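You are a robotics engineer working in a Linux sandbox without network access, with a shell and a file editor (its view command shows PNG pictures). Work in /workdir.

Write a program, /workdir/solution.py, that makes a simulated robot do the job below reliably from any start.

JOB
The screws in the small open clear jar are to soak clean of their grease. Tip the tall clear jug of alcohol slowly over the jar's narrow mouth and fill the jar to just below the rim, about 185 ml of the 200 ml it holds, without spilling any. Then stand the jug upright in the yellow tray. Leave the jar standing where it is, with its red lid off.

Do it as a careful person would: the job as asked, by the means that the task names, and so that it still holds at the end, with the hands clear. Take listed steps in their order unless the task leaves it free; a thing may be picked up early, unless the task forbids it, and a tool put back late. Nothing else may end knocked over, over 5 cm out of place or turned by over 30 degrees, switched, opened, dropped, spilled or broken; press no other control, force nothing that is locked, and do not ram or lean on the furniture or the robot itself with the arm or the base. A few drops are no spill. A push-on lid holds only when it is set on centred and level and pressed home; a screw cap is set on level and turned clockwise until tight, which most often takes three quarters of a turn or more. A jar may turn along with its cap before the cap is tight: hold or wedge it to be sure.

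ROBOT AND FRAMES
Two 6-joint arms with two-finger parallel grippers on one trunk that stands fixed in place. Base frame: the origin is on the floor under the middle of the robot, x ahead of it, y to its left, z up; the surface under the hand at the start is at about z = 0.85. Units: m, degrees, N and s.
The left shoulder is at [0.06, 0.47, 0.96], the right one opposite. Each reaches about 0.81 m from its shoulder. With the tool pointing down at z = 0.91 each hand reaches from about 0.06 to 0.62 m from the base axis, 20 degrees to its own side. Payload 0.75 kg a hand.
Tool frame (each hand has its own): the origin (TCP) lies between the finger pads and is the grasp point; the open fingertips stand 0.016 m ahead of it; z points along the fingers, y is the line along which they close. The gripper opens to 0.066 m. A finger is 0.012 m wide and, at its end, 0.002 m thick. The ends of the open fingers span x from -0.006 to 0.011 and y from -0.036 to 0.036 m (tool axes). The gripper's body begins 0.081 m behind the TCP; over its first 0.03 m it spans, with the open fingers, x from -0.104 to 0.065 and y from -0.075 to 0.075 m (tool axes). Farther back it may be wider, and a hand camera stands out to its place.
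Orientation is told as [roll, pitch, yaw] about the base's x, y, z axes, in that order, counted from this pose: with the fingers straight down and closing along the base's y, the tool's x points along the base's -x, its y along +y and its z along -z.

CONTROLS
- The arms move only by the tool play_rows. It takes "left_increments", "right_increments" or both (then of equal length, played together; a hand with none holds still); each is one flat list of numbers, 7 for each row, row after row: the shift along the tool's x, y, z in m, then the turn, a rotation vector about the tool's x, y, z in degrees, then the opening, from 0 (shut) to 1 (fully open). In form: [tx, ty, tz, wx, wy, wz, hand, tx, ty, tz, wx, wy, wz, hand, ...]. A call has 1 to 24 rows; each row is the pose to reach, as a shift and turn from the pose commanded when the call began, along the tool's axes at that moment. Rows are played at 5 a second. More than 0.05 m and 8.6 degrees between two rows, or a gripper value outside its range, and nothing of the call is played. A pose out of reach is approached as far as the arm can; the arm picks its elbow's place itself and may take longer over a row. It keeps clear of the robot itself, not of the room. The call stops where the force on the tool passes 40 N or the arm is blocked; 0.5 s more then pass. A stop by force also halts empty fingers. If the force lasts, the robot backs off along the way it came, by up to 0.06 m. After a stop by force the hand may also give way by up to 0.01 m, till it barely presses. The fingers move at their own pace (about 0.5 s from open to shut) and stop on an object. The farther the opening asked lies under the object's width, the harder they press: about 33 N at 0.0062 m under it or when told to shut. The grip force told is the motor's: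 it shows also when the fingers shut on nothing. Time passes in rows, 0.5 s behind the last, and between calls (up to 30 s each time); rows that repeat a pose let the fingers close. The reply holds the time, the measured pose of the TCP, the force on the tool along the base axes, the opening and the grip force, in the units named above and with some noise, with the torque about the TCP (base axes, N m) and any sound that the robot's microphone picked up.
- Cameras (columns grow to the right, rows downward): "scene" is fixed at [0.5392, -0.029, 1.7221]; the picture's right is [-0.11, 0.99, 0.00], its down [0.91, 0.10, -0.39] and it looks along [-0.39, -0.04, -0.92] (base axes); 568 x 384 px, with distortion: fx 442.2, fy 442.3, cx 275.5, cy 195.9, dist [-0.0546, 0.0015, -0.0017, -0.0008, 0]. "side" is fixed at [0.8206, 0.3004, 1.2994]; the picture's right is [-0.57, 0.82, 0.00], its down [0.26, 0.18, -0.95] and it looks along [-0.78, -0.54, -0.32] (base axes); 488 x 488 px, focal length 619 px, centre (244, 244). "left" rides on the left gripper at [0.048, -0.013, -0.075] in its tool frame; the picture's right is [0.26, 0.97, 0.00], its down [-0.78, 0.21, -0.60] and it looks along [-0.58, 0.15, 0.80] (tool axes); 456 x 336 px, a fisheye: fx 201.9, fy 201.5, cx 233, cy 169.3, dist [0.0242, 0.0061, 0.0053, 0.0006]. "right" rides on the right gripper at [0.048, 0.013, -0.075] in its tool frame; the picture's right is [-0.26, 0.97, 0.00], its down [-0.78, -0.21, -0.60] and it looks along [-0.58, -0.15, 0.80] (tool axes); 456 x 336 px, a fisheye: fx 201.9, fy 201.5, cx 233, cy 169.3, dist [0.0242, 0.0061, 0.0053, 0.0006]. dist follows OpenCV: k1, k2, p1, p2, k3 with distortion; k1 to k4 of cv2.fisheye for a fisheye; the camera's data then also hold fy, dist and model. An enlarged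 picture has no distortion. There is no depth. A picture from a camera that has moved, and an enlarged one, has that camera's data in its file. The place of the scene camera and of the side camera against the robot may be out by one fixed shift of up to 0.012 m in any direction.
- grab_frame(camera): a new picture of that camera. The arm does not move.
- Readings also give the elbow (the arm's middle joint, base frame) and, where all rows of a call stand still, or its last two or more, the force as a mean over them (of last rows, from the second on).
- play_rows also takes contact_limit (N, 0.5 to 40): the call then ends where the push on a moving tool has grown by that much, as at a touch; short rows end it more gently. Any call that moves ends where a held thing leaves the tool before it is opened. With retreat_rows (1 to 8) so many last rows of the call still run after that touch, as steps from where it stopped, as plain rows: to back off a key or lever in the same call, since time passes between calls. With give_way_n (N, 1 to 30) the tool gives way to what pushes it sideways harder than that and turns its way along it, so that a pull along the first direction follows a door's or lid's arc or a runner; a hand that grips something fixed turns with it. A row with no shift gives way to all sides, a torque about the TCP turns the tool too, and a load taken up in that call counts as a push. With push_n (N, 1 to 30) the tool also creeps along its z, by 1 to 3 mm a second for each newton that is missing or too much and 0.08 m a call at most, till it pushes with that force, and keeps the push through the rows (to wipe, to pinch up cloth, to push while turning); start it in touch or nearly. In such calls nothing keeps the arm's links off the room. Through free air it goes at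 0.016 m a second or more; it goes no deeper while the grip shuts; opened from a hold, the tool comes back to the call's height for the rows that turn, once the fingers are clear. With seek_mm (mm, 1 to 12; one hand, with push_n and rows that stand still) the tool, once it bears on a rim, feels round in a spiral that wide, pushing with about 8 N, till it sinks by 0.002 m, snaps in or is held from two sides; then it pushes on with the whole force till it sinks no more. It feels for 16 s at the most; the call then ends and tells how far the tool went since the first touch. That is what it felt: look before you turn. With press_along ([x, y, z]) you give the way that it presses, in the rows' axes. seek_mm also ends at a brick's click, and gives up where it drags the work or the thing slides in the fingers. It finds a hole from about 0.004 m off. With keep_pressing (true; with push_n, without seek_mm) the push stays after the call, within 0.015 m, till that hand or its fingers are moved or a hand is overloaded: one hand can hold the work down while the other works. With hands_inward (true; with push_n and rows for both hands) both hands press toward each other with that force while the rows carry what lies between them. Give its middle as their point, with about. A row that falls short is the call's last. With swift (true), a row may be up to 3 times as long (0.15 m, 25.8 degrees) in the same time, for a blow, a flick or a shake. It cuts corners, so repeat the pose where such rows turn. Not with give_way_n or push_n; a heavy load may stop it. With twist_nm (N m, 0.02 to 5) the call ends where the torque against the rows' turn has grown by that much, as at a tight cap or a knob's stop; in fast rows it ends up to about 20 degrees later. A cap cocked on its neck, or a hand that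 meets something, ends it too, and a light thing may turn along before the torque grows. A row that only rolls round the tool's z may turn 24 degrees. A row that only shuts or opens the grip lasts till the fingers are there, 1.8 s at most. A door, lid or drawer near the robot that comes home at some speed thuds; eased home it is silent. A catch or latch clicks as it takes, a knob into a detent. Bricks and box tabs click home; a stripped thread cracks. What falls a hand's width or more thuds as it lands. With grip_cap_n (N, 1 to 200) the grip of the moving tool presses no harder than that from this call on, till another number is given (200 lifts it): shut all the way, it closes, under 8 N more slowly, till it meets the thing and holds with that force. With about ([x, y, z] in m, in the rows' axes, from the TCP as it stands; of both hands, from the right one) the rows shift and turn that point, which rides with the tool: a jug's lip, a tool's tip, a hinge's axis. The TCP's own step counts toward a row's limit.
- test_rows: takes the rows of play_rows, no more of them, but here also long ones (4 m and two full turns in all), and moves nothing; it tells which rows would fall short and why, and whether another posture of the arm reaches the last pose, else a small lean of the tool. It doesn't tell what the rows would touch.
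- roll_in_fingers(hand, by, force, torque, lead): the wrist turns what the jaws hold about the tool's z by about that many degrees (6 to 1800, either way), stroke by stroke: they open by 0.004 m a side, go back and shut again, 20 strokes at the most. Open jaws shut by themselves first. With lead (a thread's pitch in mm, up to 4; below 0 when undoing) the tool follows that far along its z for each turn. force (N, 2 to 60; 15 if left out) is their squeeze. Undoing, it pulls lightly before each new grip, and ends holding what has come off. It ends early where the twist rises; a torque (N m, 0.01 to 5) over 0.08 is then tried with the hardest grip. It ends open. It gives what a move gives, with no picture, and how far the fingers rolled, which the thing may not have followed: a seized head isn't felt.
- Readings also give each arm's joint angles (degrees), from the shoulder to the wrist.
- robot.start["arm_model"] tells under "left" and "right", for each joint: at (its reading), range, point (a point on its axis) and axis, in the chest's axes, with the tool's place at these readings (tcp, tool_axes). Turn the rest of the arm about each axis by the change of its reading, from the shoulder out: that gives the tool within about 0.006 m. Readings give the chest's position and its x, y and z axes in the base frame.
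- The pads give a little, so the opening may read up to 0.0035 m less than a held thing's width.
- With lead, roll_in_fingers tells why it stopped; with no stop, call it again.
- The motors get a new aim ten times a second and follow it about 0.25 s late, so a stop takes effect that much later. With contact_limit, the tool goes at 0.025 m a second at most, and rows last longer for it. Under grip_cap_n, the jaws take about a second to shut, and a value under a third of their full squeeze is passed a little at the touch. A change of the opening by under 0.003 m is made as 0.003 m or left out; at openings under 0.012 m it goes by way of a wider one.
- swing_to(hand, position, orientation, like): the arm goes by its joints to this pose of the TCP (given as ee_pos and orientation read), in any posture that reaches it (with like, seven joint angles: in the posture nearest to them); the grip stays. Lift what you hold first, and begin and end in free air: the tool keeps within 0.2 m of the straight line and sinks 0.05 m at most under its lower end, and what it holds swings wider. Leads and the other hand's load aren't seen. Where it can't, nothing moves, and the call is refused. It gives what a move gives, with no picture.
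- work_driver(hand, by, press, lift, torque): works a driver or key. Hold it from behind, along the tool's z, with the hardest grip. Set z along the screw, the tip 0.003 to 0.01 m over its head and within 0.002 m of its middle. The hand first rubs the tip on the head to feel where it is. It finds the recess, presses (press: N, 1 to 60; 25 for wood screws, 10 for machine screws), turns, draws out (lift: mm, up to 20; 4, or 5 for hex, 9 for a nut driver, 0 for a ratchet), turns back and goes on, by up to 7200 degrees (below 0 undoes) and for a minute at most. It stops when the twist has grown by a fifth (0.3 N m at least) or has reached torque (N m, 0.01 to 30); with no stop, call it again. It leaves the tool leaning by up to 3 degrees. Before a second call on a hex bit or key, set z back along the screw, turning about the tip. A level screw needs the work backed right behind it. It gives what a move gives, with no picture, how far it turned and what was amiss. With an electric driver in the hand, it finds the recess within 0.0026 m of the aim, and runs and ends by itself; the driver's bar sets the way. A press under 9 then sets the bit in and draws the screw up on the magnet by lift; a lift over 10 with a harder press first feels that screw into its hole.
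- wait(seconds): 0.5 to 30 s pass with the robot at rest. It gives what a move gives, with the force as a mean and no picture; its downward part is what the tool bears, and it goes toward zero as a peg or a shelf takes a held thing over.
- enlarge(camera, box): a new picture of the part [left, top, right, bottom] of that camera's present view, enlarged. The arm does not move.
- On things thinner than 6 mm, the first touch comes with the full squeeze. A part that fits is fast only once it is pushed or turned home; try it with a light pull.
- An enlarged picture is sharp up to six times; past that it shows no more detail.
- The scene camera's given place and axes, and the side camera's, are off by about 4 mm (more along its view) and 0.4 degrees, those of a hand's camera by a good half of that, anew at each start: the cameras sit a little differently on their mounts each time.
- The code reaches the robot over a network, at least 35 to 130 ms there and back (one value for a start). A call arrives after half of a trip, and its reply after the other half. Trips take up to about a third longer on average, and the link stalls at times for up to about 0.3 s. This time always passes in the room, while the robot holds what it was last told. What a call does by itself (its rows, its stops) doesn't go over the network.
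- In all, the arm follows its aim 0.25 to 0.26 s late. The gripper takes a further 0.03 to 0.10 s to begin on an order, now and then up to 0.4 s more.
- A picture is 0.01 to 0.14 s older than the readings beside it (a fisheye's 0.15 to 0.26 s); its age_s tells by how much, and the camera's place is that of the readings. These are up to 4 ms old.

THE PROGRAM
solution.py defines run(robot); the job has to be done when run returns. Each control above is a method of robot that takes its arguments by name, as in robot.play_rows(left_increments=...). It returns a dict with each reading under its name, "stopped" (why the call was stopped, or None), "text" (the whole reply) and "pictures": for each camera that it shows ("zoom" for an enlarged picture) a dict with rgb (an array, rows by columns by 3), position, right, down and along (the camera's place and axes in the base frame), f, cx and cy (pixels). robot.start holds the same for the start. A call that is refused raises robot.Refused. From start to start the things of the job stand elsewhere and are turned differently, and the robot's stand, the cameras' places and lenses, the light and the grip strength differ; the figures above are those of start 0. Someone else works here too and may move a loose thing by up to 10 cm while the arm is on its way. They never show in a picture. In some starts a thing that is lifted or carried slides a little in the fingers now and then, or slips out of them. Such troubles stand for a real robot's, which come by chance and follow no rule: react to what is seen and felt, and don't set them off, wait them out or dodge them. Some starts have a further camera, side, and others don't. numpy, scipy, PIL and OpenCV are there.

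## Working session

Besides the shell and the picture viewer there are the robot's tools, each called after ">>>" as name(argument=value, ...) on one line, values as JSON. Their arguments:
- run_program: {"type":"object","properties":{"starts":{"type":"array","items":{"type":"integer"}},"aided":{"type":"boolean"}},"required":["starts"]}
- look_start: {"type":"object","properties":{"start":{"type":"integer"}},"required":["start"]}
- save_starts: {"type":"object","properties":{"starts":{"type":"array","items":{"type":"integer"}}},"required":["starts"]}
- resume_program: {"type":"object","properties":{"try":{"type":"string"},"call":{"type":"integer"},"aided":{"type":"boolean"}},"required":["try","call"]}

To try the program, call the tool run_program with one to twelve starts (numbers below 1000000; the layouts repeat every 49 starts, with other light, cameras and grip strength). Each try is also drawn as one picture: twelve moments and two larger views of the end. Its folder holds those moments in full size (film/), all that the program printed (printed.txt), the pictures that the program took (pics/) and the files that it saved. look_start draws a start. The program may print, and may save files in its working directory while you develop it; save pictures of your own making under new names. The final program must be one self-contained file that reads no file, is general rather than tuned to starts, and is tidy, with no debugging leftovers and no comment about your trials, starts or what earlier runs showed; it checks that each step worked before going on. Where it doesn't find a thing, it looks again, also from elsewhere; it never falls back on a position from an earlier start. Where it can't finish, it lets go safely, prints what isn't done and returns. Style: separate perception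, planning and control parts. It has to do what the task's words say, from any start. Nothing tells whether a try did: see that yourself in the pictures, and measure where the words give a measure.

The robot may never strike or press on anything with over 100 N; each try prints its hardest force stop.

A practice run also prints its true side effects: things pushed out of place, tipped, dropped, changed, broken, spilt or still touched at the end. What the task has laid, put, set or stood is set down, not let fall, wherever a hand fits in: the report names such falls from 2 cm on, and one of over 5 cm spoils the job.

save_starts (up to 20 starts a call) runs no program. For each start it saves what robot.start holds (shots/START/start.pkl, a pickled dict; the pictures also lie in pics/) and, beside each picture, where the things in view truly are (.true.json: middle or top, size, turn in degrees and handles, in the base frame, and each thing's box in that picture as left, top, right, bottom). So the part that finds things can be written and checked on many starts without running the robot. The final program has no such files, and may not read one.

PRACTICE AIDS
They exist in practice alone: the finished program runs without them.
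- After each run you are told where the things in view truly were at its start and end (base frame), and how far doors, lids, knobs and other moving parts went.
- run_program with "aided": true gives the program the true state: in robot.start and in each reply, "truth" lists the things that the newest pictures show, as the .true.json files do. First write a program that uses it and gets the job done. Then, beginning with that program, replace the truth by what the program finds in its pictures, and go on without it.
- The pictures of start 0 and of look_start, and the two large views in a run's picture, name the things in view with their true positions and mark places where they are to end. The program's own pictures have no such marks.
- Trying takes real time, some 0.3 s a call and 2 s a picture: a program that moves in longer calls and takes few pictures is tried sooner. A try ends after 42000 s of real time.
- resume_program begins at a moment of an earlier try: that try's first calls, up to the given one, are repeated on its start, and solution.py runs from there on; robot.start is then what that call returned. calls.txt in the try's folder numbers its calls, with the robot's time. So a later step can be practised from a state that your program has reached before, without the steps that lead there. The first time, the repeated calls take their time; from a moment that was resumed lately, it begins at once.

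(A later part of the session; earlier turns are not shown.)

>>> run_program(starts=[26,29,6,28,24,35,37,3,33,34,36,38], aided=true)

```text
start 26: the program ran to its end; ended at 49 s after 34 calls; force stops 0; side effects: alcohol jug tipped; spilled 316 ml or g; spilled 316 ml, and the words allow no drop; alcohol jug is still touched; something was spilt; picture: runs/018_start26/film.png
truly, at the start (base frame, m): alcohol jug middle [0.453, -0.231, 0.91], turned 89.0 degrees; screw jar middle [0.457, -0.109, 0.891], turned 58.0 degrees; kitting tray floor top [0.275, -0.155, 0.853], turned -90.0 degrees; hub bearing middle [0.56, 0.36, 0.875], slid to 0.0 (shut 0.0, open 0.006); cable lug middle [0.562, 0.555, 0.856], turned -78.0 degrees; wheel hub middle [0.56, 0.36, 0.861], turned -90.0 degrees; lid middle [0.35, 0.25, 0.857], turned -90.0 degrees; cable lug middle [0.55, 0.63, 0.856], turned -90.0 degrees; power bank middle [0.55, -0.27, 0.86], turned 10.0 degrees; hub bearing middle [0.58, 0.275, 0.875], slid to 0.0 (shut 0.0, open 0.006); wheel hub middle [0.58, 0.275, 0.861], turned -90.0 degrees; kitting tray middle [0.275, -0.155, 0.865], turned -90.0 degrees; crimper ram middle [0.78, 0.42, 1.014], slid to -0.0 (shut 0.0, open 0.047); battery drawer middle [0.39, -0.321, 0.743], slid to 0.0 (shut 0.0, open 0.32); crimper lever middle [0.806, 0.377, 1.125], turned to -0.0 degrees (shut 0.0, open 75.0); power bank middle [0.56, -0.12, 0.86], turned -10.0 degrees
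truly, at the end (base frame, m): alcohol jug middle [0.502, -0.311, 1.063], turned -50.0 degrees; screw jar middle [0.457, -0.109, 0.891], turned 58.0 degrees; kitting tray floor top [0.275, -0.155, 0.853], turned -90.0 degrees; power bank middle [0.55, -0.27, 0.86], turned 10.0 degrees; power bank middle [0.56, -0.12, 0.86], turned -10.0 degrees; stepper motor middle [0.74, -0.4, 0.88], turned -80.0 degrees; belt pulley middle [0.72, -0.47, 0.859], turned -90.0 degrees; battery drawer middle [0.39, -0.321, 0.743], slid to 0.0 (shut 0.0, open 0.32); kitting tray middle [0.275, -0.155, 0.865], turned -90.0 degrees; lid middle [0.35, 0.25, 0.857], turned -90.0 degrees; load stand zero button middle [0.743, -0.063, 0.886], slid to -0.0 (shut 0.0, open 0.003); hub bearing middle [0.56, 0.36, 0.875], slid to 0.0 (shut 0.0, open 0.006); cable lug middle [0.562, 0.555, 0.856], turned -78.0 degrees; wheel hub middle [0.56, 0.36, 0.861], turned -90.0 degrees
truly, parts that move: hub bearing slides from 0 (shut) to 6 (open) mm: 0 at the start, 0 to 0 on the way, 0 at the end; crimper ram slides from 0 (shut) to 47 (open) mm: -0 at the start, -0 to -0 on the way, -0 at the end; battery drawer slides from 0 (shut) to 320 (open) mm: 0 at the start, 0 to 0 on the way, 0 at the end; crimper lever turns from 0 (shut) to 75 (open) degrees: -0 at the start, -0 to -0 on the way, -0 at the end; load stand lever turns from 0 (shut) to 75 (open) degrees: -0 at the start, -0 to -0 on the way, -0 at the end; load stand zero button slides from 0 (shut) to 3 (open) mm: -0 at the start, -0 to -0 on the way, -0 at the end; wheel drawer slides from 0 (shut) to 320 (open) mm: 0 at the start, 0 to 0 on the way, 0 at the end; load stand ram slides from 0 (shut) to 60 (open) mm: -0 at the start, -0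 to -0 on the way, -0 at the end
t)
         ~~~~^^^^^^^
  File "solution.py", line 1916, in run
    job.step()
    ~~~~~~~~^^
  File "solution.py", line 1858, in step
    self.travel(leg, self.carrier)
    ~~~~~~~~~~~^^^^^^^^^^^^^^^^^^^
  File "solution.py", line 1871, in travel
    Pour(carrier, self.filling, self.failed_yaws).run()
    ~~~~~~~~~~~~~~~~~~~~~~~~~~~~~~~~~~~~~~~~~~~~~~~~~^^
  File "solution.py", line 2045, in _run2
    if START in DUMP_ALL|DUMP_REST: dump_jug(p.carrier)
                                    ~~~~~~~~^^^^^^^^^^^
  File "solution.py", line 2041, in dump_jug
    raise Finished()
<run_path>.Finished

start 29: the program ran to its end; ended at 94 s after 73 calls; force stops 0; side effects: alcohol jug tipped; spilled 133 ml or g; spilled 133 ml, and the words allow no drop; alcohol jug is still touched; something was spilt; picture: runs/018_start29/film.png
truly, at the start (base frame, m): alcohol jug middle [0.427, -0.183, 0.91], turned -38.0 degrees; screw jar middle [0.446, 0.027, 0.891], turned -135.0 degrees; kitting tray floor top [0.275, -0.11, 0.853], turned -90.0 degrees; kitting tray middle [0.275, -0.11, 0.865], turned -90.0 degrees; hub bearing middle [0.56, 0.41, 0.875], slid to 0.0 (shut 0.0, open 0.006); lid middle [0.35, 0.3, 0.857], turned -90.0 degrees; wheel hub middle [0.56, 0.41, 0.861], turned -90.0 degrees; hub bearing middle [0.58, 0.325, 0.875], slid to 0.0 (shut 0.0, open 0.006); cable lug middle [0.562, 0.605, 0.856], turned -78.0 degrees; wheel hub middle [0.58, 0.325, 0.861], turned -90.0 degrees; power bank middle [0.55, -0.22, 0.86], turned 10.0 degrees; power bank middle [0.56, -0.07, 0.86], turned -10.0 degrees; crimper ram middle [0.78, 0.47, 1.014], slid to -0.0 (shut 0.0, open 0.047); crimper lever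 middle [0.806, 0.427, 1.125], turned to -0.0 degrees (shut 0.0, open 75.0); battery drawer middle [0.39, -0.271, 0.743], slid to 0.0 (shut 0.0, open 0.32); test cube middle [0.55, 0.15, 0.865], turned -80.0 degrees
truly, at the end (base frame, m): alcohol jug middle [0.487, -0.201, 1.051], turned -2.0 degrees; screw jar middle [0.446, 0.027, 0.891], turned -135.0 degrees; kitting tray floor top [0.275, -0.11, 0.853], turned -90.0 degrees; power bank middle [0.55, -0.22, 0.86], turned 10.0 degrees; power bank middle [0.56, -0.07, 0.86], turned -10.0 degrees; kitting tray middle [0.275, -0.11, 0.865], turned -90.0 degrees; load stand ram middle [0.77, -0.13, 1.03], slid to -0.0 (shut 0.0, open 0.06); battery drawer middle [0.39, -0.271, 0.743], slid to 0.0 (shut 0.0, open 0.32); load stand lever middle [0.796, -0.173, 1.155], turned to -0.0 degrees (shut 0.0, open 75.0); lid middle [0.35, 0.3, 0.857], turned -90.0 degrees; stepper motor middle [0.74, -0.35, 0.88], turned -80.0 degrees; belt pulley middle [0.72, -0.42, 0.859], turned -90.0 degrees; test cube middle [0.58, 0.08, 0.865], turned -105.0 degrees; load stand zero button middle [0.743, -0.013, 0.886], slid to -0.0 (shut 0.0, open 0.003); wheel drawer middle [0.39, -0.271, 0.648], slid to 0.0 (shut 0.0, open 0.32); hub bearing middle [0.56, 0.41, 0.875], slid to 0.0 (shut 0.0, open 0.006)
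truly, parts that move: hub bearing slides from 0 (shut) to 6 (open) mm: 0 at the start, 0 to 0 on the way, 0 at the end; crimper ram slides from 0 (shut) to 47 (open) mm: -0 at the start, -0 to -0 on the way, -0 at the end; crimper lever turns from 0 (shut) to 75 (open) degrees: -0 at the start, -0 to -0 on the way, -0 at the end; battery drawer slides from 0 (shut) to 320 (open) mm: 0 at the start, 0 to 0 on the way, 0 at the end; load stand ram slides from 0 (shut) to 60 (open) mm: -0 at the start, -0 to -0 on the way, -0 at the end; load stand lever turns from 0 (shut) to 75 (open) degrees: -0 at the start, -0 to -0 on the way, -0 at the end; load stand zero button slides from 0 (shut) to 3 (open) mm: -0 at the start, -0 to -0 on the way, -0 at the end; wheel drawer slides from 0 (shut) to 320 (open) mm: 0 at the start, 0 to 0 on the way, 0 at the end
t)
         ~~~~^^^^^^^
  File "solution.py", line 1916, in run
    job.step()
    ~~~~~~~~^^
  File "solution.py", line 1858, in step
    self.travel(leg, self.carrier)
    ~~~~~~~~~~~^^^^^^^^^^^^^^^^^^^
  File "solution.py", line 1871, in travel
    Pour(carrier, self.filling, self.failed_yaws).run()
    ~~~~~~~~~~~~~~~~~~~~~~~~~~~~~~~~~~~~~~~~~~~~~~~~~^^
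  File "solution.py", line 2045, in _run2
    if START in DUMP_ALL|DUMP_REST: dump_jug(p.carrier)
                                    ~~~~~~~~^^^^^^^^^^^
  File "solution.py", line 2041, in dump_jug
    raise Finished()
<run_path>.Finished

start 6: the program ran to its end; ended at 111 s after 83 calls; force stops 0; side effects: alcohol jug tipped; spilled 112 ml or g; spilled 112 ml, and the words allow no drop; alcohol jug is still touched; something was spilt; picture: runs/018_start6/film.png
truly, at the start (base frame, m): alcohol jug middle [0.42, -0.307, 0.91], turned -24.0 degrees; screw jar middle [0.453, -0.137, 0.891], turned -153.0 degrees; kitting tray floor top [0.275, -0.243, 0.853], turned -90.0 degrees; kitting tray middle [0.275, -0.243, 0.865], turned -90.0 degrees; cable lug middle [0.562, 0.505, 0.856], turned -78.0 degrees; lid middle [0.35, 0.2, 0.857], turned -90.0 degrees; cable lug middle [0.55, 0.58, 0.856], turned -90.0 degrees; hub bearing middle [0.56, 0.31, 0.875], slid to 0.0 (shut 0.0, open 0.006); power bank middle [0.55, -0.32, 0.86], turned 10.0 degrees; wheel hub middle [0.56, 0.31, 0.861], turned -90.0 degrees
truly, at the end (base frame, m): alcohol jug middle [0.489, -0.286, 1.049], turned 29.0 degrees; screw jar middle [0.453, -0.137, 0.891], turned -153.0 degrees; kitting tray floor top [0.275, -0.243, 0.853], turned -90.0 degrees; power bank middle [0.55, -0.32, 0.86], turned 10.0 degrees; power bank middle [0.56, -0.17, 0.86], turned -10.0 degrees; load stand ram middle [0.77, -0.23, 1.03], slid to -0.0 (shut 0.0, open 0.06); kitting tray middle [0.275, -0.243, 0.865], turned -90.0 degrees; load stand lever middle [0.796, -0.273, 1.155], turned to -0.0 degrees (shut 0.0, open 75.0); battery drawer middle [0.39, -0.371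, 0.743], slid to 0.0 (shut 0.0, open 0.32); stepper motor middle [0.74, -0.45, 0.88], turned -80.0 degrees; belt pulley middle [0.72, -0.52, 0.859], turned -90.0 degrees; test cube middle [0.58, -0.02, 0.865], turned -105.0 degrees; load stand zero button middle [0.743, -0.113, 0.886], slid to -0.0 (shut 0.0, open 0.003); lid middle [0.35, 0.2, 0.857], turned -90.0 degrees; test cube middle [0.55, 0.05, 0.865], turned -80.0 degrees; servo middle [0.83, -0.49, 0.869], turned -70.0 degrees
truly, parts that move: hub bearing slides from 0 (shut) to 6 (open) mm: 0 at the start, 0 to 0 on the way, 0 at the end; battery drawer slides from 0 (shut) to 320 (open) mm: 0 at the start, 0 to 0 on the way, 0 at the end; load stand ram slides from 0 (shut) to 60 (open) mm: -0 at the start, -0 to -0 on the way, -0 at the end; load stand lever turns from 0 (shut) to 75 (open) degrees: -0 at the start, -0 to -0 on the way, -0 at the end; wheel drawer slides from 0 (shut) to 320 (open) mm: 0 at the start, 0 to 0 on the way, 0 at the end; load stand zero button slides from 0 (shut) to 3 (open) mm: -0 at the start, -0 to -0 on the way, -0 at the end; frame drawer slides from 0 (shut) to 320 (open) mm: 0 at the start, 0 to 0 on the way, 0 at the end; arbor press ram slides from 0 (shut) to 60 (open) mm: -0 at the start, -0 to -0 on the way, -0 at the end
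t)
         ~~~~^^^^^^^
  File "solution.py", line 1916, in run
    job.step()
    ~~~~~~~~^^
  File "solution.py", line 1858, in step
    self.travel(leg, self.carrier)
    ~~~~~~~~~~~^^^^^^^^^^^^^^^^^^^
  File "solution.py", line 1871, in travel
    Pour(carrier, self.filling, self.failed_yaws).run()
    ~~~~~~~~~~~~~~~~~~~~~~~~~~~~~~~~~~~~~~~~~~~~~~~~~^^
  File "solution.py", line 2045, in _run2
    if START in DUMP_ALL|DUMP_REST: dump_jug(p.carrier)
                                    ~~~~~~~~^^^^^^^^^^^
  File "solution.py", line 2041, in dump_jug
    raise Finished()
<run_path>.Finished

start 28: the program ran to its end; ended at 201 s after 160 calls; force stops 0; side effects: none; picture: runs/018_start28/film.png
truly, at the start (base frame, m): alcohol jug middle [0.401, -0.178, 0.91], turned -134.0 degrees; screw jar middle [0.479, 0.173, 0.891], turned 74.0 degrees; kitting tray floor top [0.319, 0.043, 0.853], turned 69.0 degrees; kitting tray middle [0.319, 0.043, 0.865], turned 69.0 degrees; lid middle [0.35, 0.3, 0.857], turned -90.0 degrees; test cube middle [0.55, 0.15, 0.865], turned -80.0 degrees; power bank middle [0.56, -0.07, 0.86], turned -10.0 degrees; test cube middle [0.58, 0.08, 0.865], turned -105.0 degrees; power bank middle [0.55, -0.22, 0.86], turned 10.0 degrees; hub bearing middle [0.58, 0.325, 0.875], slid to 0.0 (shut 0.0, open 0.006)
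truly, at the end (base frame, m): alcohol jug middle [0.323, 0.031, 0.914], turned -29.0 degrees; screw jar middle [0.479, 0.173, 0.891], turned 74.0 degrees; kitting tray floor top [0.319, 0.043, 0.853], turned 69.0 degrees; lid middle [0.35, 0.3, 0.857], turned -90.0 degrees; hub bearing middle [0.56, 0.41, 0.875], slid to 0.0 (shut 0.0, open 0.006); wheel hub middle [0.56, 0.41, 0.861], turned -90.0 degrees
truly, parts that move: hub bearing slides from 0 (shut) to 6 (open) mm: 0 at the start, 0 to 0 on the way, 0 at the end; battery drawer slides from 0 (shut) to 320 (open) mm: 0 at the start, 0 to 0 on the way, 0 at the end; wheel drawer slides from 0 (shut) to 320 (open) mm: 0 at the start, 0 to 0 on the way, 0 at the end; load stand ram slides from 0 (shut) to 60 (open) mm: -0 at the start, -0 to -0 on the way, -0 at the end; load stand zero button slides from 0 (shut) to 3 (open) mm: -0 at the start, -0 to -0 on the way, -0 at the end; frame drawer slides from 0 (shut) to 320 (open) mm: 0 at the start, 0 to 0 on the way, 0 at the end; arbor press ram slides from 0 (shut) to 60 (open) mm: -0 at the start, -0 to -0 on the way, -0 at the end; load stand lever turns from 0 (shut) to 75 (open) degrees: -0 at the start, -0 to -0 on the way, -0 at the end
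Done: the jar holds about 193 ml and the jug stands in the tray.

start 24: the program ran to its end; ended at 103 s after 87 calls; force stops 0; side effects: none; picture: runs/018_start24/film.png
truly, at the start (base frame, m): alcohol jug middle [0.416, -0.123, 0.91], turned 173.0 degrees; screw jar middle [0.464, 0.04, 0.891], turned 168.0 degrees; kitting tray floor top [0.275, -0.113, 0.853], turned -90.0 degrees; kitting tray middle [0.275, -0.113, 0.865], turned -90.0 degrees; lid middle [0.35, 0.25, 0.857], turned -90.0 degrees; test cube middle [0.55, 0.1, 0.865], turned -80.0 degrees; power bank middle [0.55, -0.27, 0.86], turned 10.0 degrees; power bank middle [0.56, -0.12, 0.86], turned -10.0 degrees; test cube middle [0.58, 0.03, 0.865], turned -105.0 degrees; battery drawer middle [0.39, -0.321, 0.743], slid to 0.0 (shut 0.0, open 0.32)
truly, at the end (base frame, m): alcohol jug middle [0.279, -0.109, 0.914], turned -164.0 degrees; screw jar middle [0.464, 0.04, 0.891], turned 168.0 degrees; kitting tray floor top [0.275, -0.113, 0.853], turned -90.0 degrees; lid middle [0.35, 0.25, 0.857], turned -90.0 degrees; hub bearing middle [0.56, 0.36, 0.875], slid to 0.0 (shut 0.0, open 0.006); cable lug middle [0.562, 0.555, 0.856], turned -78.0 degrees; wheel hub middle [0.56, 0.36, 0.861], turned -90.0 degrees
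truly, parts that move: battery drawer slides from 0 (shut) to 320 (open) mm: 0 at the start, 0 to 0 on the way, 0 at the end; hub bearing slides from 0 (shut) to 6 (open) mm: 0 at the start, 0 to 0 on the way, 0 at the end; load stand ram slides from 0 (shut) to 60 (open) mm: -0 at the start, -0 to -0 on the way, -0 at the end; load stand zero button slides from 0 (shut) to 3 (open) mm: -0 at the start, -0 to -0 on the way, -0 at the end; load stand lever turns from 0 (shut) to 75 (open) degrees: -0 at the start, -0 to -0 on the way, -0 at the end; wheel drawer slides from 0 (shut) to 320 (open) mm: 0 at the start, 0 to 0 on the way, 0 at the end; arbor press ram slides from 0 (shut) to 60 (open) mm: -0 at the start, -0 to -0 on the way, -0 at the end; arbor press lever turns from 0 (shut) to 75 (open) degrees: -0 at the start, -0 to -0 on the way, -0 at the end
Done: the jar holds about 190 ml and the jug stands in the tray.

start 35: the program ran to its end; ended at 197 s after 164 calls; force stops 0; side effects: none; picture: runs/018_start35/film.png
truly, at the start (base frame, m): alcohol jug middle [0.443, -0.109, 0.91], turned 16.0 degrees; screw jar middle [0.413, 0.108, 0.891], turned -120.0 degrees; kitting tray floor top [0.275, 0.005, 0.853], turned -90.0 degrees; kitting tray middle [0.275, 0.005, 0.865], turned -90.0 degrees; lid middle [0.35, 0.25, 0.857], turned -90.0 degrees; test cube middle [0.55, 0.1, 0.865], turned -80.0 degrees; power bank middle [0.56, -0.12, 0.86], turned -10.0 degrees; test cube middle [0.58, 0.03, 0.865], turned -105.0 degrees; power bank middle [0.55, -0.27, 0.86], turned 10.0 degrees; hub bearing middle [0.58, 0.275, 0.875], slid to 0.0 (shut 0.0, open 0.006); wheel hub middle [0.58, 0.275, 0.861], turned -90.0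 degrees
truly, at the end (base frame, m): alcohol jug middle [0.27, 0.002, 0.914], turned 79.0 degrees; screw jar middle [0.413, 0.108, 0.891], turned -120.0 degrees; kitting tray floor top [0.275, 0.005, 0.853], turned -90.0 degrees; lid middle [0.35, 0.25, 0.857], turned -90.0 degrees; hub bearing middle [0.56, 0.36, 0.875], slid to 0.0 (shut 0.0, open 0.006); cable lug middle [0.562, 0.555, 0.856], turned -78.0 degrees; wheel hub middle [0.56, 0.36, 0.861], turned -90.0 degrees
truly, parts that move: hub bearing slides from 0 (shut) to 6 (open) mm: 0 at the start, 0 to 0 on the way, 0 at the end; load stand ram slides from 0 (shut) to 60 (open) mm: -0 at the start, -0 to -0 on the way, -0 at the end; battery drawer slides from 0 (shut) to 320 (open) mm: 0 at the start, 0 to 0 on the way, 0 at the end; load stand lever turns from 0 (shut) to 75 (open) degrees: -0 at the start, -0 to -0 on the way, -0 at the end; arbor press ram slides from 0 (shut) to 60 (open) mm: -0 at the start, -0 to -0 on the way, -0 at the end; wheel drawer slides from 0 (shut) to 320 (open) mm: 0 at the start, 0 to 0 on the way, 0 at the end; load stand zero button slides from 0 (shut) to 3 (open) mm: -0 at the start, -0 to -0 on the way, -0 at the end; crimper lever turns from 0 (shut) to 75 (open) degrees: -0 at the start, -0 to -0 on the way, -0 at the end
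Done: the jar holds about 188 ml and the jug stands in the tray.

start 37: the program ran to its end; ended at 218 s after 168 calls; force stops 0; side effects: none; picture: runs/018_start37/film.png
truly, at the start (base frame, m): alcohol jug middle [0.438, -0.101, 0.91], turned 7.0 degrees; screw jar middle [0.47, 0.074, 0.891], turned 177.0 degrees; kitting tray floor top [0.275, -0.063, 0.853], turned -90.0 degrees; lid middle [0.35, 0.15, 0.857], turned -90.0 degrees; kitting tray middle [0.275, -0.063, 0.865], turned -90.0 degrees; power bank middle [0.56, -0.22, 0.86], turned -10.0 degrees; test cube middle [0.55, 0.0, 0.865], turned -80.0 degrees; hub bearing middle [0.58, 0.175, 0.875], slid to 0.0 (shut 0.0, open 0.006); test cube middle [0.58, -0.07, 0.865], turned -105.0 degrees; hub bearing middle [0.56, 0.26, 0.875], slid to 0.0 (shut 0.0, open 0.006); wheel hub middle [0.58, 0.175, 0.861], turned -90.0 degrees; power bank middle [0.55, -0.37, 0.86], turned 10.0 degrees; wheel hub middle [0.56, 0.26, 0.861], turned -90.0 degrees
truly, at the end (base frame, m): alcohol jug middle [0.266, -0.03, 0.914], turned -16.0 degrees; screw jar middle [0.47, 0.074, 0.891], turned 177.0 degrees; kitting tray floor top [0.275, -0.063, 0.853], turned -90.0 degrees; cable lug middle [0.55, 0.53, 0.856], turned -90.0 degrees; cable lug middle [0.562, 0.455, 0.856], turned -78.0 degrees; battery drawer middle [0.39, -0.421, 0.743], slid to 0.0 (shut 0.0, open 0.32); power bank middle [0.55, -0.37, 0.86], turned 10.0 degrees; lid middle [0.35, 0.15, 0.857], turned -90.0 degrees
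truly, parts that move: hub bearing slides from 0 (shut) to 6 (open) mm: 0 at the start, 0 to 0 on the way, 0 at the end; battery drawer slides from 0 (shut) to 320 (open) mm: 0 at the start, 0 to 0 on the way, 0 at the end; arbor press ram slides from 0 (shut) to 60 (open) mm: -0 at the start, -0 to -0 on the way, -0 at the end; load stand ram slides from 0 (shut) to 60 (open) mm: -0 at the start, -0 to -0 on the way, -0 at the end; arbor press lever turns from 0 (shut) to 75 (open) degrees: -0 at the start, -0 to -0 on the way, -0 at the end; load stand zero button slides from 0 (shut) to 3 (open) mm: -0 at the start, -0 to -0 on the way, -0 at the end; crimper ram slides from 0 (shut) to 47 (open) mm: -0 at the start, -0 to -0 on the way, -0 at the end; crimper lever turns from 0 (shut) to 75 (open) degrees: -0 at the start, -0 to -0 on the way, -0 at the end
Done: the jar holds about 182 ml and the jug stands in the tray.

start 3: the program ran to its end; ended at 199 s after 150 calls; force stops 0; side effects: spilled 1 ml, and the words allow no drop; picture: runs/018_start3/film.png
truly, at the start (base frame, m): alcohol jug middle [0.423, -0.183, 0.91], turned 179.0 degrees; screw jar middle [0.468, 0.099, 0.891], turned 122.0 degrees; kitting tray floor top [0.281, -0.109, 0.853], turned 95.0 degrees; kitting tray middle [0.281, -0.109, 0.865], turned 95.0 degrees; lid middle [0.35, 0.25, 0.857], turned -90.0 degrees; power bank middle [0.55, -0.27, 0.86], turned 10.0 degrees; power bank middle [0.56, -0.12, 0.86], turned -10.0 degrees; test cube middle [0.55, 0.1, 0.865], turned -80.0 degrees; test cube middle [0.58, 0.03, 0.865], turned -105.0 degrees; battery drawer middle [0.39, -0.321, 0.743], slid to 0.0 (shut 0.0, open 0.32); hub bearing middle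 [0.58, 0.275, 0.875], slid to 0.0 (shut 0.0, open 0.006)
truly, at the end (base frame, m): alcohol jug middle [0.28, -0.11, 0.914], turned -122.0 degrees; screw jar middle [0.468, 0.099, 0.891], turned 122.0 degrees; kitting tray floor top [0.282, -0.108, 0.853], turned 95.0 degrees; lid middle [0.35, 0.25, 0.857], turned -90.0 degrees; hub bearing middle [0.56, 0.36, 0.875], slid to 0.0 (shut 0.0, open 0.006); cable lug middle [0.562, 0.555, 0.856], turned -78.0 degrees; wheel hub middle [0.56, 0.36, 0.861], turned -90.0 degrees
truly, parts that move: battery drawer slides from 0 (shut) to 320 (open) mm: 0 at the start, 0 to 0 on the way, 0 at the end; hub bearing slides from 0 (shut) to 6 (open) mm: 0 at the start, 0 to 0 on the way, 0 at the end; load stand ram slides from 0 (shut) to 60 (open) mm: -0 at the start, -0 to -0 on the way, -0 at the end; load stand zero button slides from 0 (shut) to 3 (open) mm: -0 at the start, -0 to -0 on the way, -0 at the end; load stand lever turns from 0 (shut) to 75 (open) degrees: -0 at the start, -0 to -0 on the way, -0 at the end; wheel drawer slides from 0 (shut) to 320 (open) mm: 0 at the start, 0 to 0 on the way, 0 at the end; arbor press ram slides from 0 (shut) to 60 (open) mm: -0 at the start, -0 to -0 on the way, -0 at the end; arbor press lever turns from 0 (shut) to 75 (open) degrees: -0 at the start, -0 to -0 on the way, -0 at the end
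Done: the jar holds about 185 ml and the jug stands in the tray.

start 33: the program ran to its end; ended at 111 s after 92 calls; force stops 0; side effects: none; picture: runs/018_start33/film.png
truly, at the start (base frame, m): alcohol jug middle [0.439, -0.272, 0.91], turned 138.0 degrees; screw jar middle [0.383, 0.02, 0.891], turned 122.0 degrees; kitting tray floor top [0.275, -0.165, 0.853], turned -90.0 degrees; kitting tray middle [0.275, -0.165, 0.865], turned -90.0 degrees; lid middle [0.35, 0.25, 0.857], turned -90.0 degrees; power bank middle [0.55, -0.27, 0.86], turned 10.0 degrees; hub bearing middle [0.56, 0.36, 0.875], slid to 0.0 (shut 0.0, open 0.006); cable lug middle [0.562, 0.555, 0.856], turned -78.0 degrees; wheel hub middle [0.56, 0.36, 0.861], turned -90.0 degrees; cable lug middle [0.55, 0.63, 0.856], turned -90.0 degrees; battery drawer middle [0.39, -0.321, 0.743], slid to 0.0 (shut 0.0, open 0.32)
truly, at the end (base frame, m): alcohol jug middle [0.267, -0.163, 0.914], turned 163.0 degrees; screw jar middle [0.383, 0.02, 0.891], turned 122.0 degrees; kitting tray floor top [0.275, -0.165, 0.853], turned -90.0 degrees; lid middle [0.35, 0.25, 0.857], turned -90.0 degrees; kitting tray middle [0.275, -0.165, 0.865], turned -90.0 degrees; hub bearing middle [0.56, 0.36, 0.875], slid to 0.0 (shut 0.0, open 0.006)
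truly, parts that move: hub bearing slides from 0 (shut) to 6 (open) mm: 0 at the start, 0 to 0 on the way, 0 at the end; battery drawer slides from 0 (shut) to 320 (open) mm: 0 at the start, 0 to 0 on the way, 0 at the end; load stand ram slides from 0 (shut) to 60 (open) mm: -0 at the start, -0 to -0 on the way, -0 at the end; load stand lever turns from 0 (shut) to 75 (open) degrees: -0 at the start, -0 to -0 on the way, -0 at the end; load stand zero button slides from 0 (shut) to 3 (open) mm: -0 at the start, -0 to -0 on the way, -0 at the end; wheel drawer slides from 0 (shut) to 320 (open) mm: 0 at the start, 0 to 0 on the way, 0 at the end; frame drawer slides from 0 (shut) to 320 (open) mm: 0 at the start, 0 to 0 on the way, 0 at the end; arbor press ram slides from 0 (shut) to 60 (open) mm: -0 at the start, -0 to -0 on the way, -0 at the end
Done: the jar holds about 180 ml and the jug stands in the tray.

start 34: the program ran to its end; ended at 213 s after 168 calls; force stops 0; side effects: none; picture: runs/018_start34/film.png
truly, at the start (base frame, m): alcohol jug middle [0.343, -0.148, 0.91], turned -176.0 degrees; screw jar middle [0.417, 0.133, 0.891], turned 35.0 degrees; kitting tray floor top [0.278, 0.02, 0.853], turned 91.0 degrees; kitting tray middle [0.278, 0.02, 0.865], turned 91.0 degrees; lid middle [0.35, 0.25, 0.857], turned -90.0 degrees; test cube middle [0.55, 0.1, 0.865], turned -80.0 degrees; power bank middle [0.56, -0.12, 0.86], turned -10.0 degrees; test cube middle [0.58, 0.03, 0.865], turned -105.0 degrees; hub bearing middle [0.58, 0.275, 0.875], slid to 0.0 (shut 0.0, open 0.006); power bank middle [0.55, -0.27, 0.86], turned 10.0 degrees; wheel hub middle [0.58, 0.275, 0.861], turned -90.0 degrees
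truly, at the end (base frame, m): alcohol jug middle [0.287, 0.015, 0.914], turned -154.0 degrees; screw jar middle [0.417, 0.133, 0.891], turned 35.0 degrees; kitting tray floor top [0.278, 0.02, 0.853], turned 91.0 degrees; lid middle [0.35, 0.25, 0.857], turned -90.0 degrees; hub bearing middle [0.56, 0.36, 0.875], slid to 0.0 (shut 0.0, open 0.006); cable lug middle [0.562, 0.555, 0.856], turned -78.0 degrees; wheel hub middle [0.56, 0.36, 0.861], turned -90.0 degrees
truly, parts that move: hub bearing slides from 0 (shut) to 6 (open) mm: 0 at the start, 0 to 0 on the way, 0 at the end; battery drawer slides from 0 (shut) to 320 (open) mm: 0 at the start, 0 to 0 on the way, 0 at the end; wheel drawer slides from 0 (shut) to 320 (open) mm: 0 at the start, 0 to 0 on the way, 0 at the end; load stand zero button slides from 0 (shut) to 3 (open) mm: -0 at the start, -0 to -0 on the way, -0 at the end; frame drawer slides from 0 (shut) to 320 (open) mm: 0 at the start, 0 to 0 on the way, 0 at the end; arbor press ram slides from 0 (shut) to 60 (open) mm: -0 at the start, -0 to -0 on the way, -0 at the end; load stand ram slides from 0 (shut) to 60 (open) mm: -0 at the start, -0 to -0 on the way, -0 at the end; crimper lever turns from 0 (shut) to 75 (open) degrees: -0 at the start, -0 to -0 on the way, -0 at the end
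A step failed, because the jug has slid too far in the fingers
Done: the jar holds about 180 ml and the jug stands in the tray.

start 36: the program ran to its end; ended at 210 s after 161 calls; force stops 0; side effects: none; picture: runs/018_start36/film.png
truly, at the start (base frame, m): alcohol jug middle [0.45, -0.071, 0.91], turned 16.0 degrees; screw jar middle [0.437, 0.196, 0.891], turned -87.0 degrees; kitting tray floor top [0.278, -0.053, 0.853], turned -86.0 degrees; lid middle [0.35, 0.2, 0.857], turned -90.0 degrees; kitting tray middle [0.278, -0.053, 0.865], turned -86.0 degrees; hub bearing middle [0.58, 0.225, 0.875], slid to 0.0 (shut 0.0, open 0.006); test cube middle [0.55, 0.05, 0.865], turned -80.0 degrees; hub bearing middle [0.56, 0.31, 0.875], slid to 0.0 (shut 0.0, open 0.006); wheel hub middle [0.58, 0.225, 0.861], turned -90.0 degrees; wheel hub middle [0.56, 0.31, 0.861], turned -90.0 degrees; power bank middle [0.56, -0.17, 0.86], turned -10.0 degrees; test cube middle [0.58, -0.02, 0.865], turned -105.0 degrees
truly, at the end (base frame, m): alcohol jug middle [0.28, -0.029, 0.914], turned -4.0 degrees; screw jar middle [0.437, 0.196, 0.891], turned -87.0 degrees; kitting tray floor top [0.278, -0.053, 0.853], turned -86.0 degrees; lid middle [0.35, 0.2, 0.857], turned -90.0 degrees; cable lug middle [0.562, 0.505, 0.856], turned -78.0 degrees; cable lug middle [0.55, 0.58, 0.856], turned -90.0 degrees; battery drawer middle [0.39, -0.371, 0.743], slid to 0.0 (shut 0.0, open 0.32)
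truly, parts that move: hub bearing slides from 0 (shut) to 6 (open) mm: 0 at the start, 0 to 0 on the way, 0 at the end; battery drawer slides from 0 (shut) to 320 (open) mm: 0 at the start, 0 to 0 on the way, 0 at the end; load stand ram slides from 0 (shut) to 60 (open) mm: -0 at the start, -0 to -0 on the way, -0 at the end; arbor press ram slides from 0 (shut) to 60 (open) mm: -0 at the start, -0 to -0 on the way, -0 at the end; arbor press lever turns from 0 (shut) to 75 (open) degrees: -0 at the start, -0 to -0 on the way, -0 at the end; load stand zero button slides from 0 (shut) to 3 (open) mm: -0 at the start, -0 to -0 on the way, -0 at the end; crimper ram slides from 0 (shut) to 47 (open) mm: -0 at the start, -0 to -0 on the way, -0 at the end; crimper lever turns from 0 (shut) to 75 (open) degrees: -0 at the start, -0 to -0 on the way, -0 at the end
Done: the jar holds about 183 ml and the jug stands in the tray.

start 38: the program ran to its end; ended at 208 s after 160 calls; force stops 0; side effects: none; picture: runs/018_start38/film.png
truly, at the start (base frame, m): alcohol jug middle [0.429, -0.179, 0.91], turned -87.0 degrees; screw jar middle [0.502, 0.183, 0.891], turned -31.0 degrees; kitting tray floor top [0.321, -0.004, 0.853], turned 88.0 degrees; kitting tray middle [0.321, -0.004, 0.865], turned 88.0 degrees; lid middle [0.4, 0.25, 0.857], turned -90.0 degrees; test cube middle [0.6, 0.1, 0.865], turned -80.0 degrees; test cube middle [0.63, 0.03, 0.865], turned -105.0 degrees; power bank middle [0.61, -0.12, 0.86], turned -10.0 degrees
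truly, at the end (base frame, m): alcohol jug middle [0.321, -0.017, 0.914], turned -100.0 degrees; screw jar middle [0.502, 0.183, 0.891], turned -31.0 degrees; kitting tray floor top [0.321, -0.004, 0.853], turned 88.0 degrees; lid middle [0.4, 0.25, 0.857], turned -90.0 degrees
truly, parts that move: battery drawer slides from 0 (shut) to 320 (open) mm: 0 at the start, 0 to 0 on the way, 0 at the end; wheel drawer slides from 0 (shut) to 320 (open) mm: 0 at the start, 0 to 0 on the way, 0 at the end; load stand zero button slides from 0 (shut) to 3 (open) mm: -0 at the start, -0 to -0 on the way, -0 at the end; load stand ram slides from 0 (shut) to 60 (open) mm: -0 at the start, -0 to -0 on the way, -0 at the end; frame drawer slides from 0 (shut) to 320 (open) mm: 0 at the start, 0 to 0 on the way, 0 at the end; hub bearing slides from 0 (shut) to 6 (open) mm: 0 at the start, 0 to 0 on the way, 0 at the end; arbor press ram slides from 0 (shut) to 60 (open) mm: -0 at the start, -0 to -0 on the way, -0 at the end; arbor press lever turns from 0 (shut) to 75 (open) degrees: -0 at the start, -0 to -0 on the way, -0 at the end
Done: the jar holds about 186 ml and the jug stands in the tray.
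```

```bash
cd /workdir; for s in 26 29 6 28 24 35 37 3 33 34 36 38; do echo "== $s"; grep -E "SETBACK|portion|jar_content|jug_surface|dump|end real" runs/018_start$s/log.txt | cut -c1-200; done
```

```text
== 26
 10.7 #9 jug_surface 47.5 V 306 score 0.77 (0.01s)
 13.0 #11 jug_surface 45.5 V 315 score 0.32 (0.01s)
 27.1 #25 jug_surface 45.0 V 318 score 0.23 (0.01s)
 27.1 #26 jug_surface 45.0 V 318 score 0.23 (0.01s)
 27.1 #26 dump ease 36.12440267852655 [ 0.4982 -0.3181  1.0204]
    if START in DUMP_ALL|DUMP_REST: dump_jug(p.carrier)
  File "solution.py", line 2041, in dump_jug
 48.9 #34 end real 711
== 29
 12.7 #9 jug_surface 47.0 V 308 score 0.47 (0.01s)
 15.1 #11 jug_surface 44.0 V 323 score 0.49 (0.01s)
 44.0 #43 plan_portion V 321 brim 48.6 start 41.8 peak 64.9 rows 24 amount 115 (0.00s)
 50.1 #48 jar_content expected 98 seen 91 level -33.0 clear 0.39 (0.06s)
 50.1 #51 plan_portion V 224 brim 59.2 start 53.4 peak 73.7 rows 22 amount 93 (0.00s)
 56.5 #56 jar_content expected 185 seen 191 level 10.0 clear 0.37 (0.08s)
 75.8 #66 jug_surface 85.0 V 132 score 0.29 (0.01s)
 75.8 #67 jug_surface 85.0 V 132 score 0.30 (0.01s)
 75.8 #67 dump ease 32.47627126512346 [ 0.4867 -0.2131  1.019 ]
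    if START in DUMP_ALL|DUMP_REST: dump_jug(p.carrier)
  File "solution.py", line 2041, in dump_jug
 93.9 #73 end real 4149
== 6
  9.3 #9 jug_surface 52.0 V 284 score 0.38 (0.01s)
 11.7 #11 jug_surface 50.0 V 294 score 0.20 (0.01s)
 44.6 #47 plan_portion V 291 brim 52.3 start 45.8 peak 68.8 rows 24 amount 115 (0.00s)
 50.6 #52 jar_content expected 109 seen 116 level -24.5 clear 0.33 (0.07s)
 50.6 #55 plan_portion V 183 brim 63.0 start 57.8 peak 75.1 rows 18 amount 68 (0.00s)
 56.2 #60 jar_content expected 183 seen 189 level 9.0 clear 0.40 (0.07s)
 83.1 #72 jug_surface 91.5 V 104 score 0.25 (0.01s)
 83.1 #73 jug_surface 91.5 V 104 score 0.23 (0.01s)
 83.1 #73 dump ease 38.40102779940132 [ 0.5    -0.3191  1.0202]
    if START in DUMP_ALL|DUMP_REST: dump_jug(p.carrier)
  File "solution.py", line 2041, in dump_jug
110.4 #83 end real 4579
== 28
 15.6 #9 jug_surface 53.0 V 279 score 0.52 (0.01s)
 18.2 #11 jug_surface 53.5 V 277 score 0.50 (0.01s)
 61.0 #43 jug_surface 52.5 V 282 score 0.63 (0.01s)
 63.7 #45 jug_surface 52.0 V 284 score 0.58 (0.01s)
113.3 #83 jug_surface 66.5 V 216 score 0.43 (0.01s)
115.8 #85 jug_surface 53.0 V 279 score 0.51 (0.01s)
147.4 #119 plan_portion V 286 brim 53.0 start 46.0 peak 69.2 rows 24 amount 115 (0.00s)
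153.4 #124 jar_content expected 108 seen 122 level -22.5 clear 0.19 (0.08s)
153.4 #127 plan_portion V 170 brim 64.2 start 58.7 peak 75.9 rows 18 amount 62 (0.00s)
159.1 #132 jar_content expected 184 seen 193 level 11.0 clear 0.29 (0.08s)
199.3 #160 end real 4024
== 24
 16.2 #9 jug_surface 46.5 V 310 score 0.50 (0.01s)
 18.8 #11 jug_surface 45.5 V 315 score 0.54 (0.01s)
 51.2 #47 plan_portion V 318 brim 49.0 start 42.2 peak 65.3 rows 24 amount 115 (0.00s)
 57.4 #52 jar_content expected 99 seen 79 level -37.0 clear 0.25 (0.08s)
 57.4 #55 plan_portion V 224 brim 59.2 start 53.5 peak 74.9 rows 23 amount 105 (0.00s)
 64.5 #60 jar_content expected 184 seen 190 level 9.5 clear 0.27 (0.08s)
101.3 #87 end real 2781
== 35
 16.4 #9 jug_surface 52.0 V 284 score 0.31 (0.01s)
 18.9 #11 jug_surface 51.5 V 286 score 0.39 (0.01s)
 62.4 #46 jug_surface 52.0 V 284 score 0.49 (0.01s)
 64.8 #48 jug_surface 51.5 V 286 score 0.49 (0.01s)
107.7 #84 jug_surface 56.5 V 263 score 0.44 (0.01s)
109.9 #86 jug_surface 105.0 V 46 score 0.20 (0.01s)
142.1 #122 plan_portion V 290 brim 52.4 start 45.4 peak 68.6 rows 24 amount 115 (0.00s)
148.0 #127 jar_content expected 107 seen 110 level -26.5 clear 0.32 (0.07s)
148.0 #130 plan_portion V 183 brim 63.0 start 57.7 peak 75.8 rows 19 amount 74 (0.00s)
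153.6 #135 jar_content expected 184 seen 188 level 8.0 clear 0.41 (0.05s)
195.3 #164 end real 4262
== 37
 16.1 #9 jug_surface 60.0 V 246 score 0.62 (0.01s)
 18.6 #11 jug_surface 60.0 V 246 score 0.51 (0.01s)
 68.5 #47 jug_surface 59.0 V 251 score 0.44 (0.01s)
 71.1 #49 jug_surface 58.0 V 256 score 0.44 (0.01s)
112.3 #85 jug_surface 66.0 V 218 score 0.59 (0.01s)
114.7 #87 jug_surface 60.5 V 244 score 0.35 (0.01s)
149.6 #123 plan_portion V 253 brim 56.4 start 49.9 peak 72.8 rows 24 amount 115 (0.00s)
155.9 #128 jar_content expected 114 seen 100 level -30.0 clear 0.42 (0.06s)
155.9 #131 plan_portion V 144 brim 66.8 start 61.5 peak 81.3 rows 21 amount 84 (0.00s)
162.7 #136 jar_content expected 184 seen 182 level 4.5 clear 0.31 (0.07s)
216.3 #168 end real 4552
== 3
 15.1 #9 jug_surface 51.5 V 286 score 0.45 (0.01s)
 17.7 #11 jug_surface 52.0 V 284 score 0.49 (0.01s)
 63.7 #43 jug_surface 54.0 V 275 score 0.76 (0.01s)
 66.2 #45 jug_surface 54.0 V 275 score 0.58 (0.01s)
101.8 #79 plan_portion V 283 brim 53.3 start 46.0 peak 69.4 rows 24 amount 115 (0.00s)
108.0 #84 jar_content expected 107 seen 117 level -24.0 clear 0.32 (0.06s)
108.0 #87 plan_portion V 171 brim 64.1 start 59.2 peak 76.3 rows 18 amount 67 (0.00s)
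114.1 #92 jar_content expected 184 seen 185 level 6.5 clear 0.36 (0.07s)
162.6 #120 jug_surface 91.0 V 106 score 0.53 (0.01s)
165.2 #122 jug_surface 91.5 V 104 score 0.50 (0.01s)
197.3 #150 end real 2846
== 33
  9.3 #9 jug_surface 58.0 V 256 score 0.62 (0.01s)
 11.6 #11 jug_surface 56.5 V 263 score 0.48 (0.01s)
 52.6 #47 plan_portion V 263 brim 55.4 start 48.7 peak 71.7 rows 24 amount 115 (0.00s)
 58.5 #52 jar_content expected 112 seen 112 level -26.0 clear 0.24 (0.07s)
 58.5 #55 plan_portion V 157 brim 65.5 start 60.3 peak 78.4 rows 19 amount 72 (0.00s)
 64.0 #60 jar_content expected 184 seen 180 level 3.5 clear 0.27 (0.05s)
109.9 #92 end real 2293
== 34
 15.8 #9 jug_surface 55.0 V 270 score 0.38 (0.01s)
 18.1 #11 jug_surface 54.0 V 275 score 0.38 (0.01s)
 59.2 #43 jug_surface 52.5 V 282 score 0.46 (0.01s)
 61.7 #45 jug_surface 54.5 V 272 score 0.59 (0.01s)
107.6 #84 jug_surface 59.5 V 249 score 0.70 (0.01s)
109.9 #86 jug_surface 57.0 V 260 score 0.57 (0.01s)
153.4 #124 plan_portion V 276 brim 54.1 start 47.7 peak 70.6 rows 24 amount 115 (0.00s)
159.5 #129 jar_content expected 112 seen 131 level -19.5 clear 0.49 (0.07s)
159.5 #132 plan_portion V 148 brim 66.4 start 61.0 peak 77.2 rows 17 amount 53 (0.00s)
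165.1 #137 jar_content expected 184 seen 180 level 3.5 clear 0.58 (0.07s)
211.7 #168 end real 4505
== 36
 16.1 #9 jug_surface 61.5 V 239 score 0.37 (0.01s)
 18.9 #11 jug_surface 63.5 V 230 score 0.23 (0.01s)
 62.6 #44 jug_surface 61.5 V 239 score 0.25 (0.01s)
 65.0 #46 jug_surface 62.5 V 235 score 0.27 (0.01s)
107.4 #81 jug_surface 66.0 V 218 score 0.58 (0.01s)
109.7 #83 jug_surface 64.0 V 228 score 0.58 (0.01s)
141.4 #115 plan_portion V 232 brim 58.4 start 51.7 peak 74.7 rows 24 amount 115 (0.00s)
147.6 #120 jar_content expected 112 seen 117 level -24.0 clear 0.18 (0.06s)
147.6 #123 plan_portion V 118 brim 69.4 start 64.0 peak 82.3 rows 19 amount 67 (0.00s)
153.6 #128 jar_content expected 184 seen 183 level 5.0 clear 0.31 (0.07s)
208.1 #161 end real 2899
== 38
 15.9 #9 jug_surface 47.5 V 306 score 0.51 (0.01s)
 18.5 #11 jug_surface 45.5 V 315 score 0.55 (0.01s)
 63.0 #45 jug_surface 45.5 V 315 score 0.57 (0.01s)
 65.7 #47 jug_surface 45.5 V 315 score 0.52 (0.01s)
107.5 #82 jug_surface 107.5 V 35 score 0.48 (0.01s)
110.0 #84 jug_surface 103.0 V 54 score 0.18 (0.01s)
141.6 #116 plan_portion V 318 brim 49.0 start 42.6 peak 65.4 rows 24 amount 115 (0.00s)
147.8 #121 jar_content expected 101 seen 101 level -29.5 clear 0.24 (0.07s)
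147.8 #124 plan_portion V 216 brim 59.9 start 54.4 peak 73.4 rows 20 amount 83 (0.00s)
154.0 #129 jar_content expected 184 seen 186 level 7.0 clear 0.26 (0.07s)
206.3 #160 end real 4509
```

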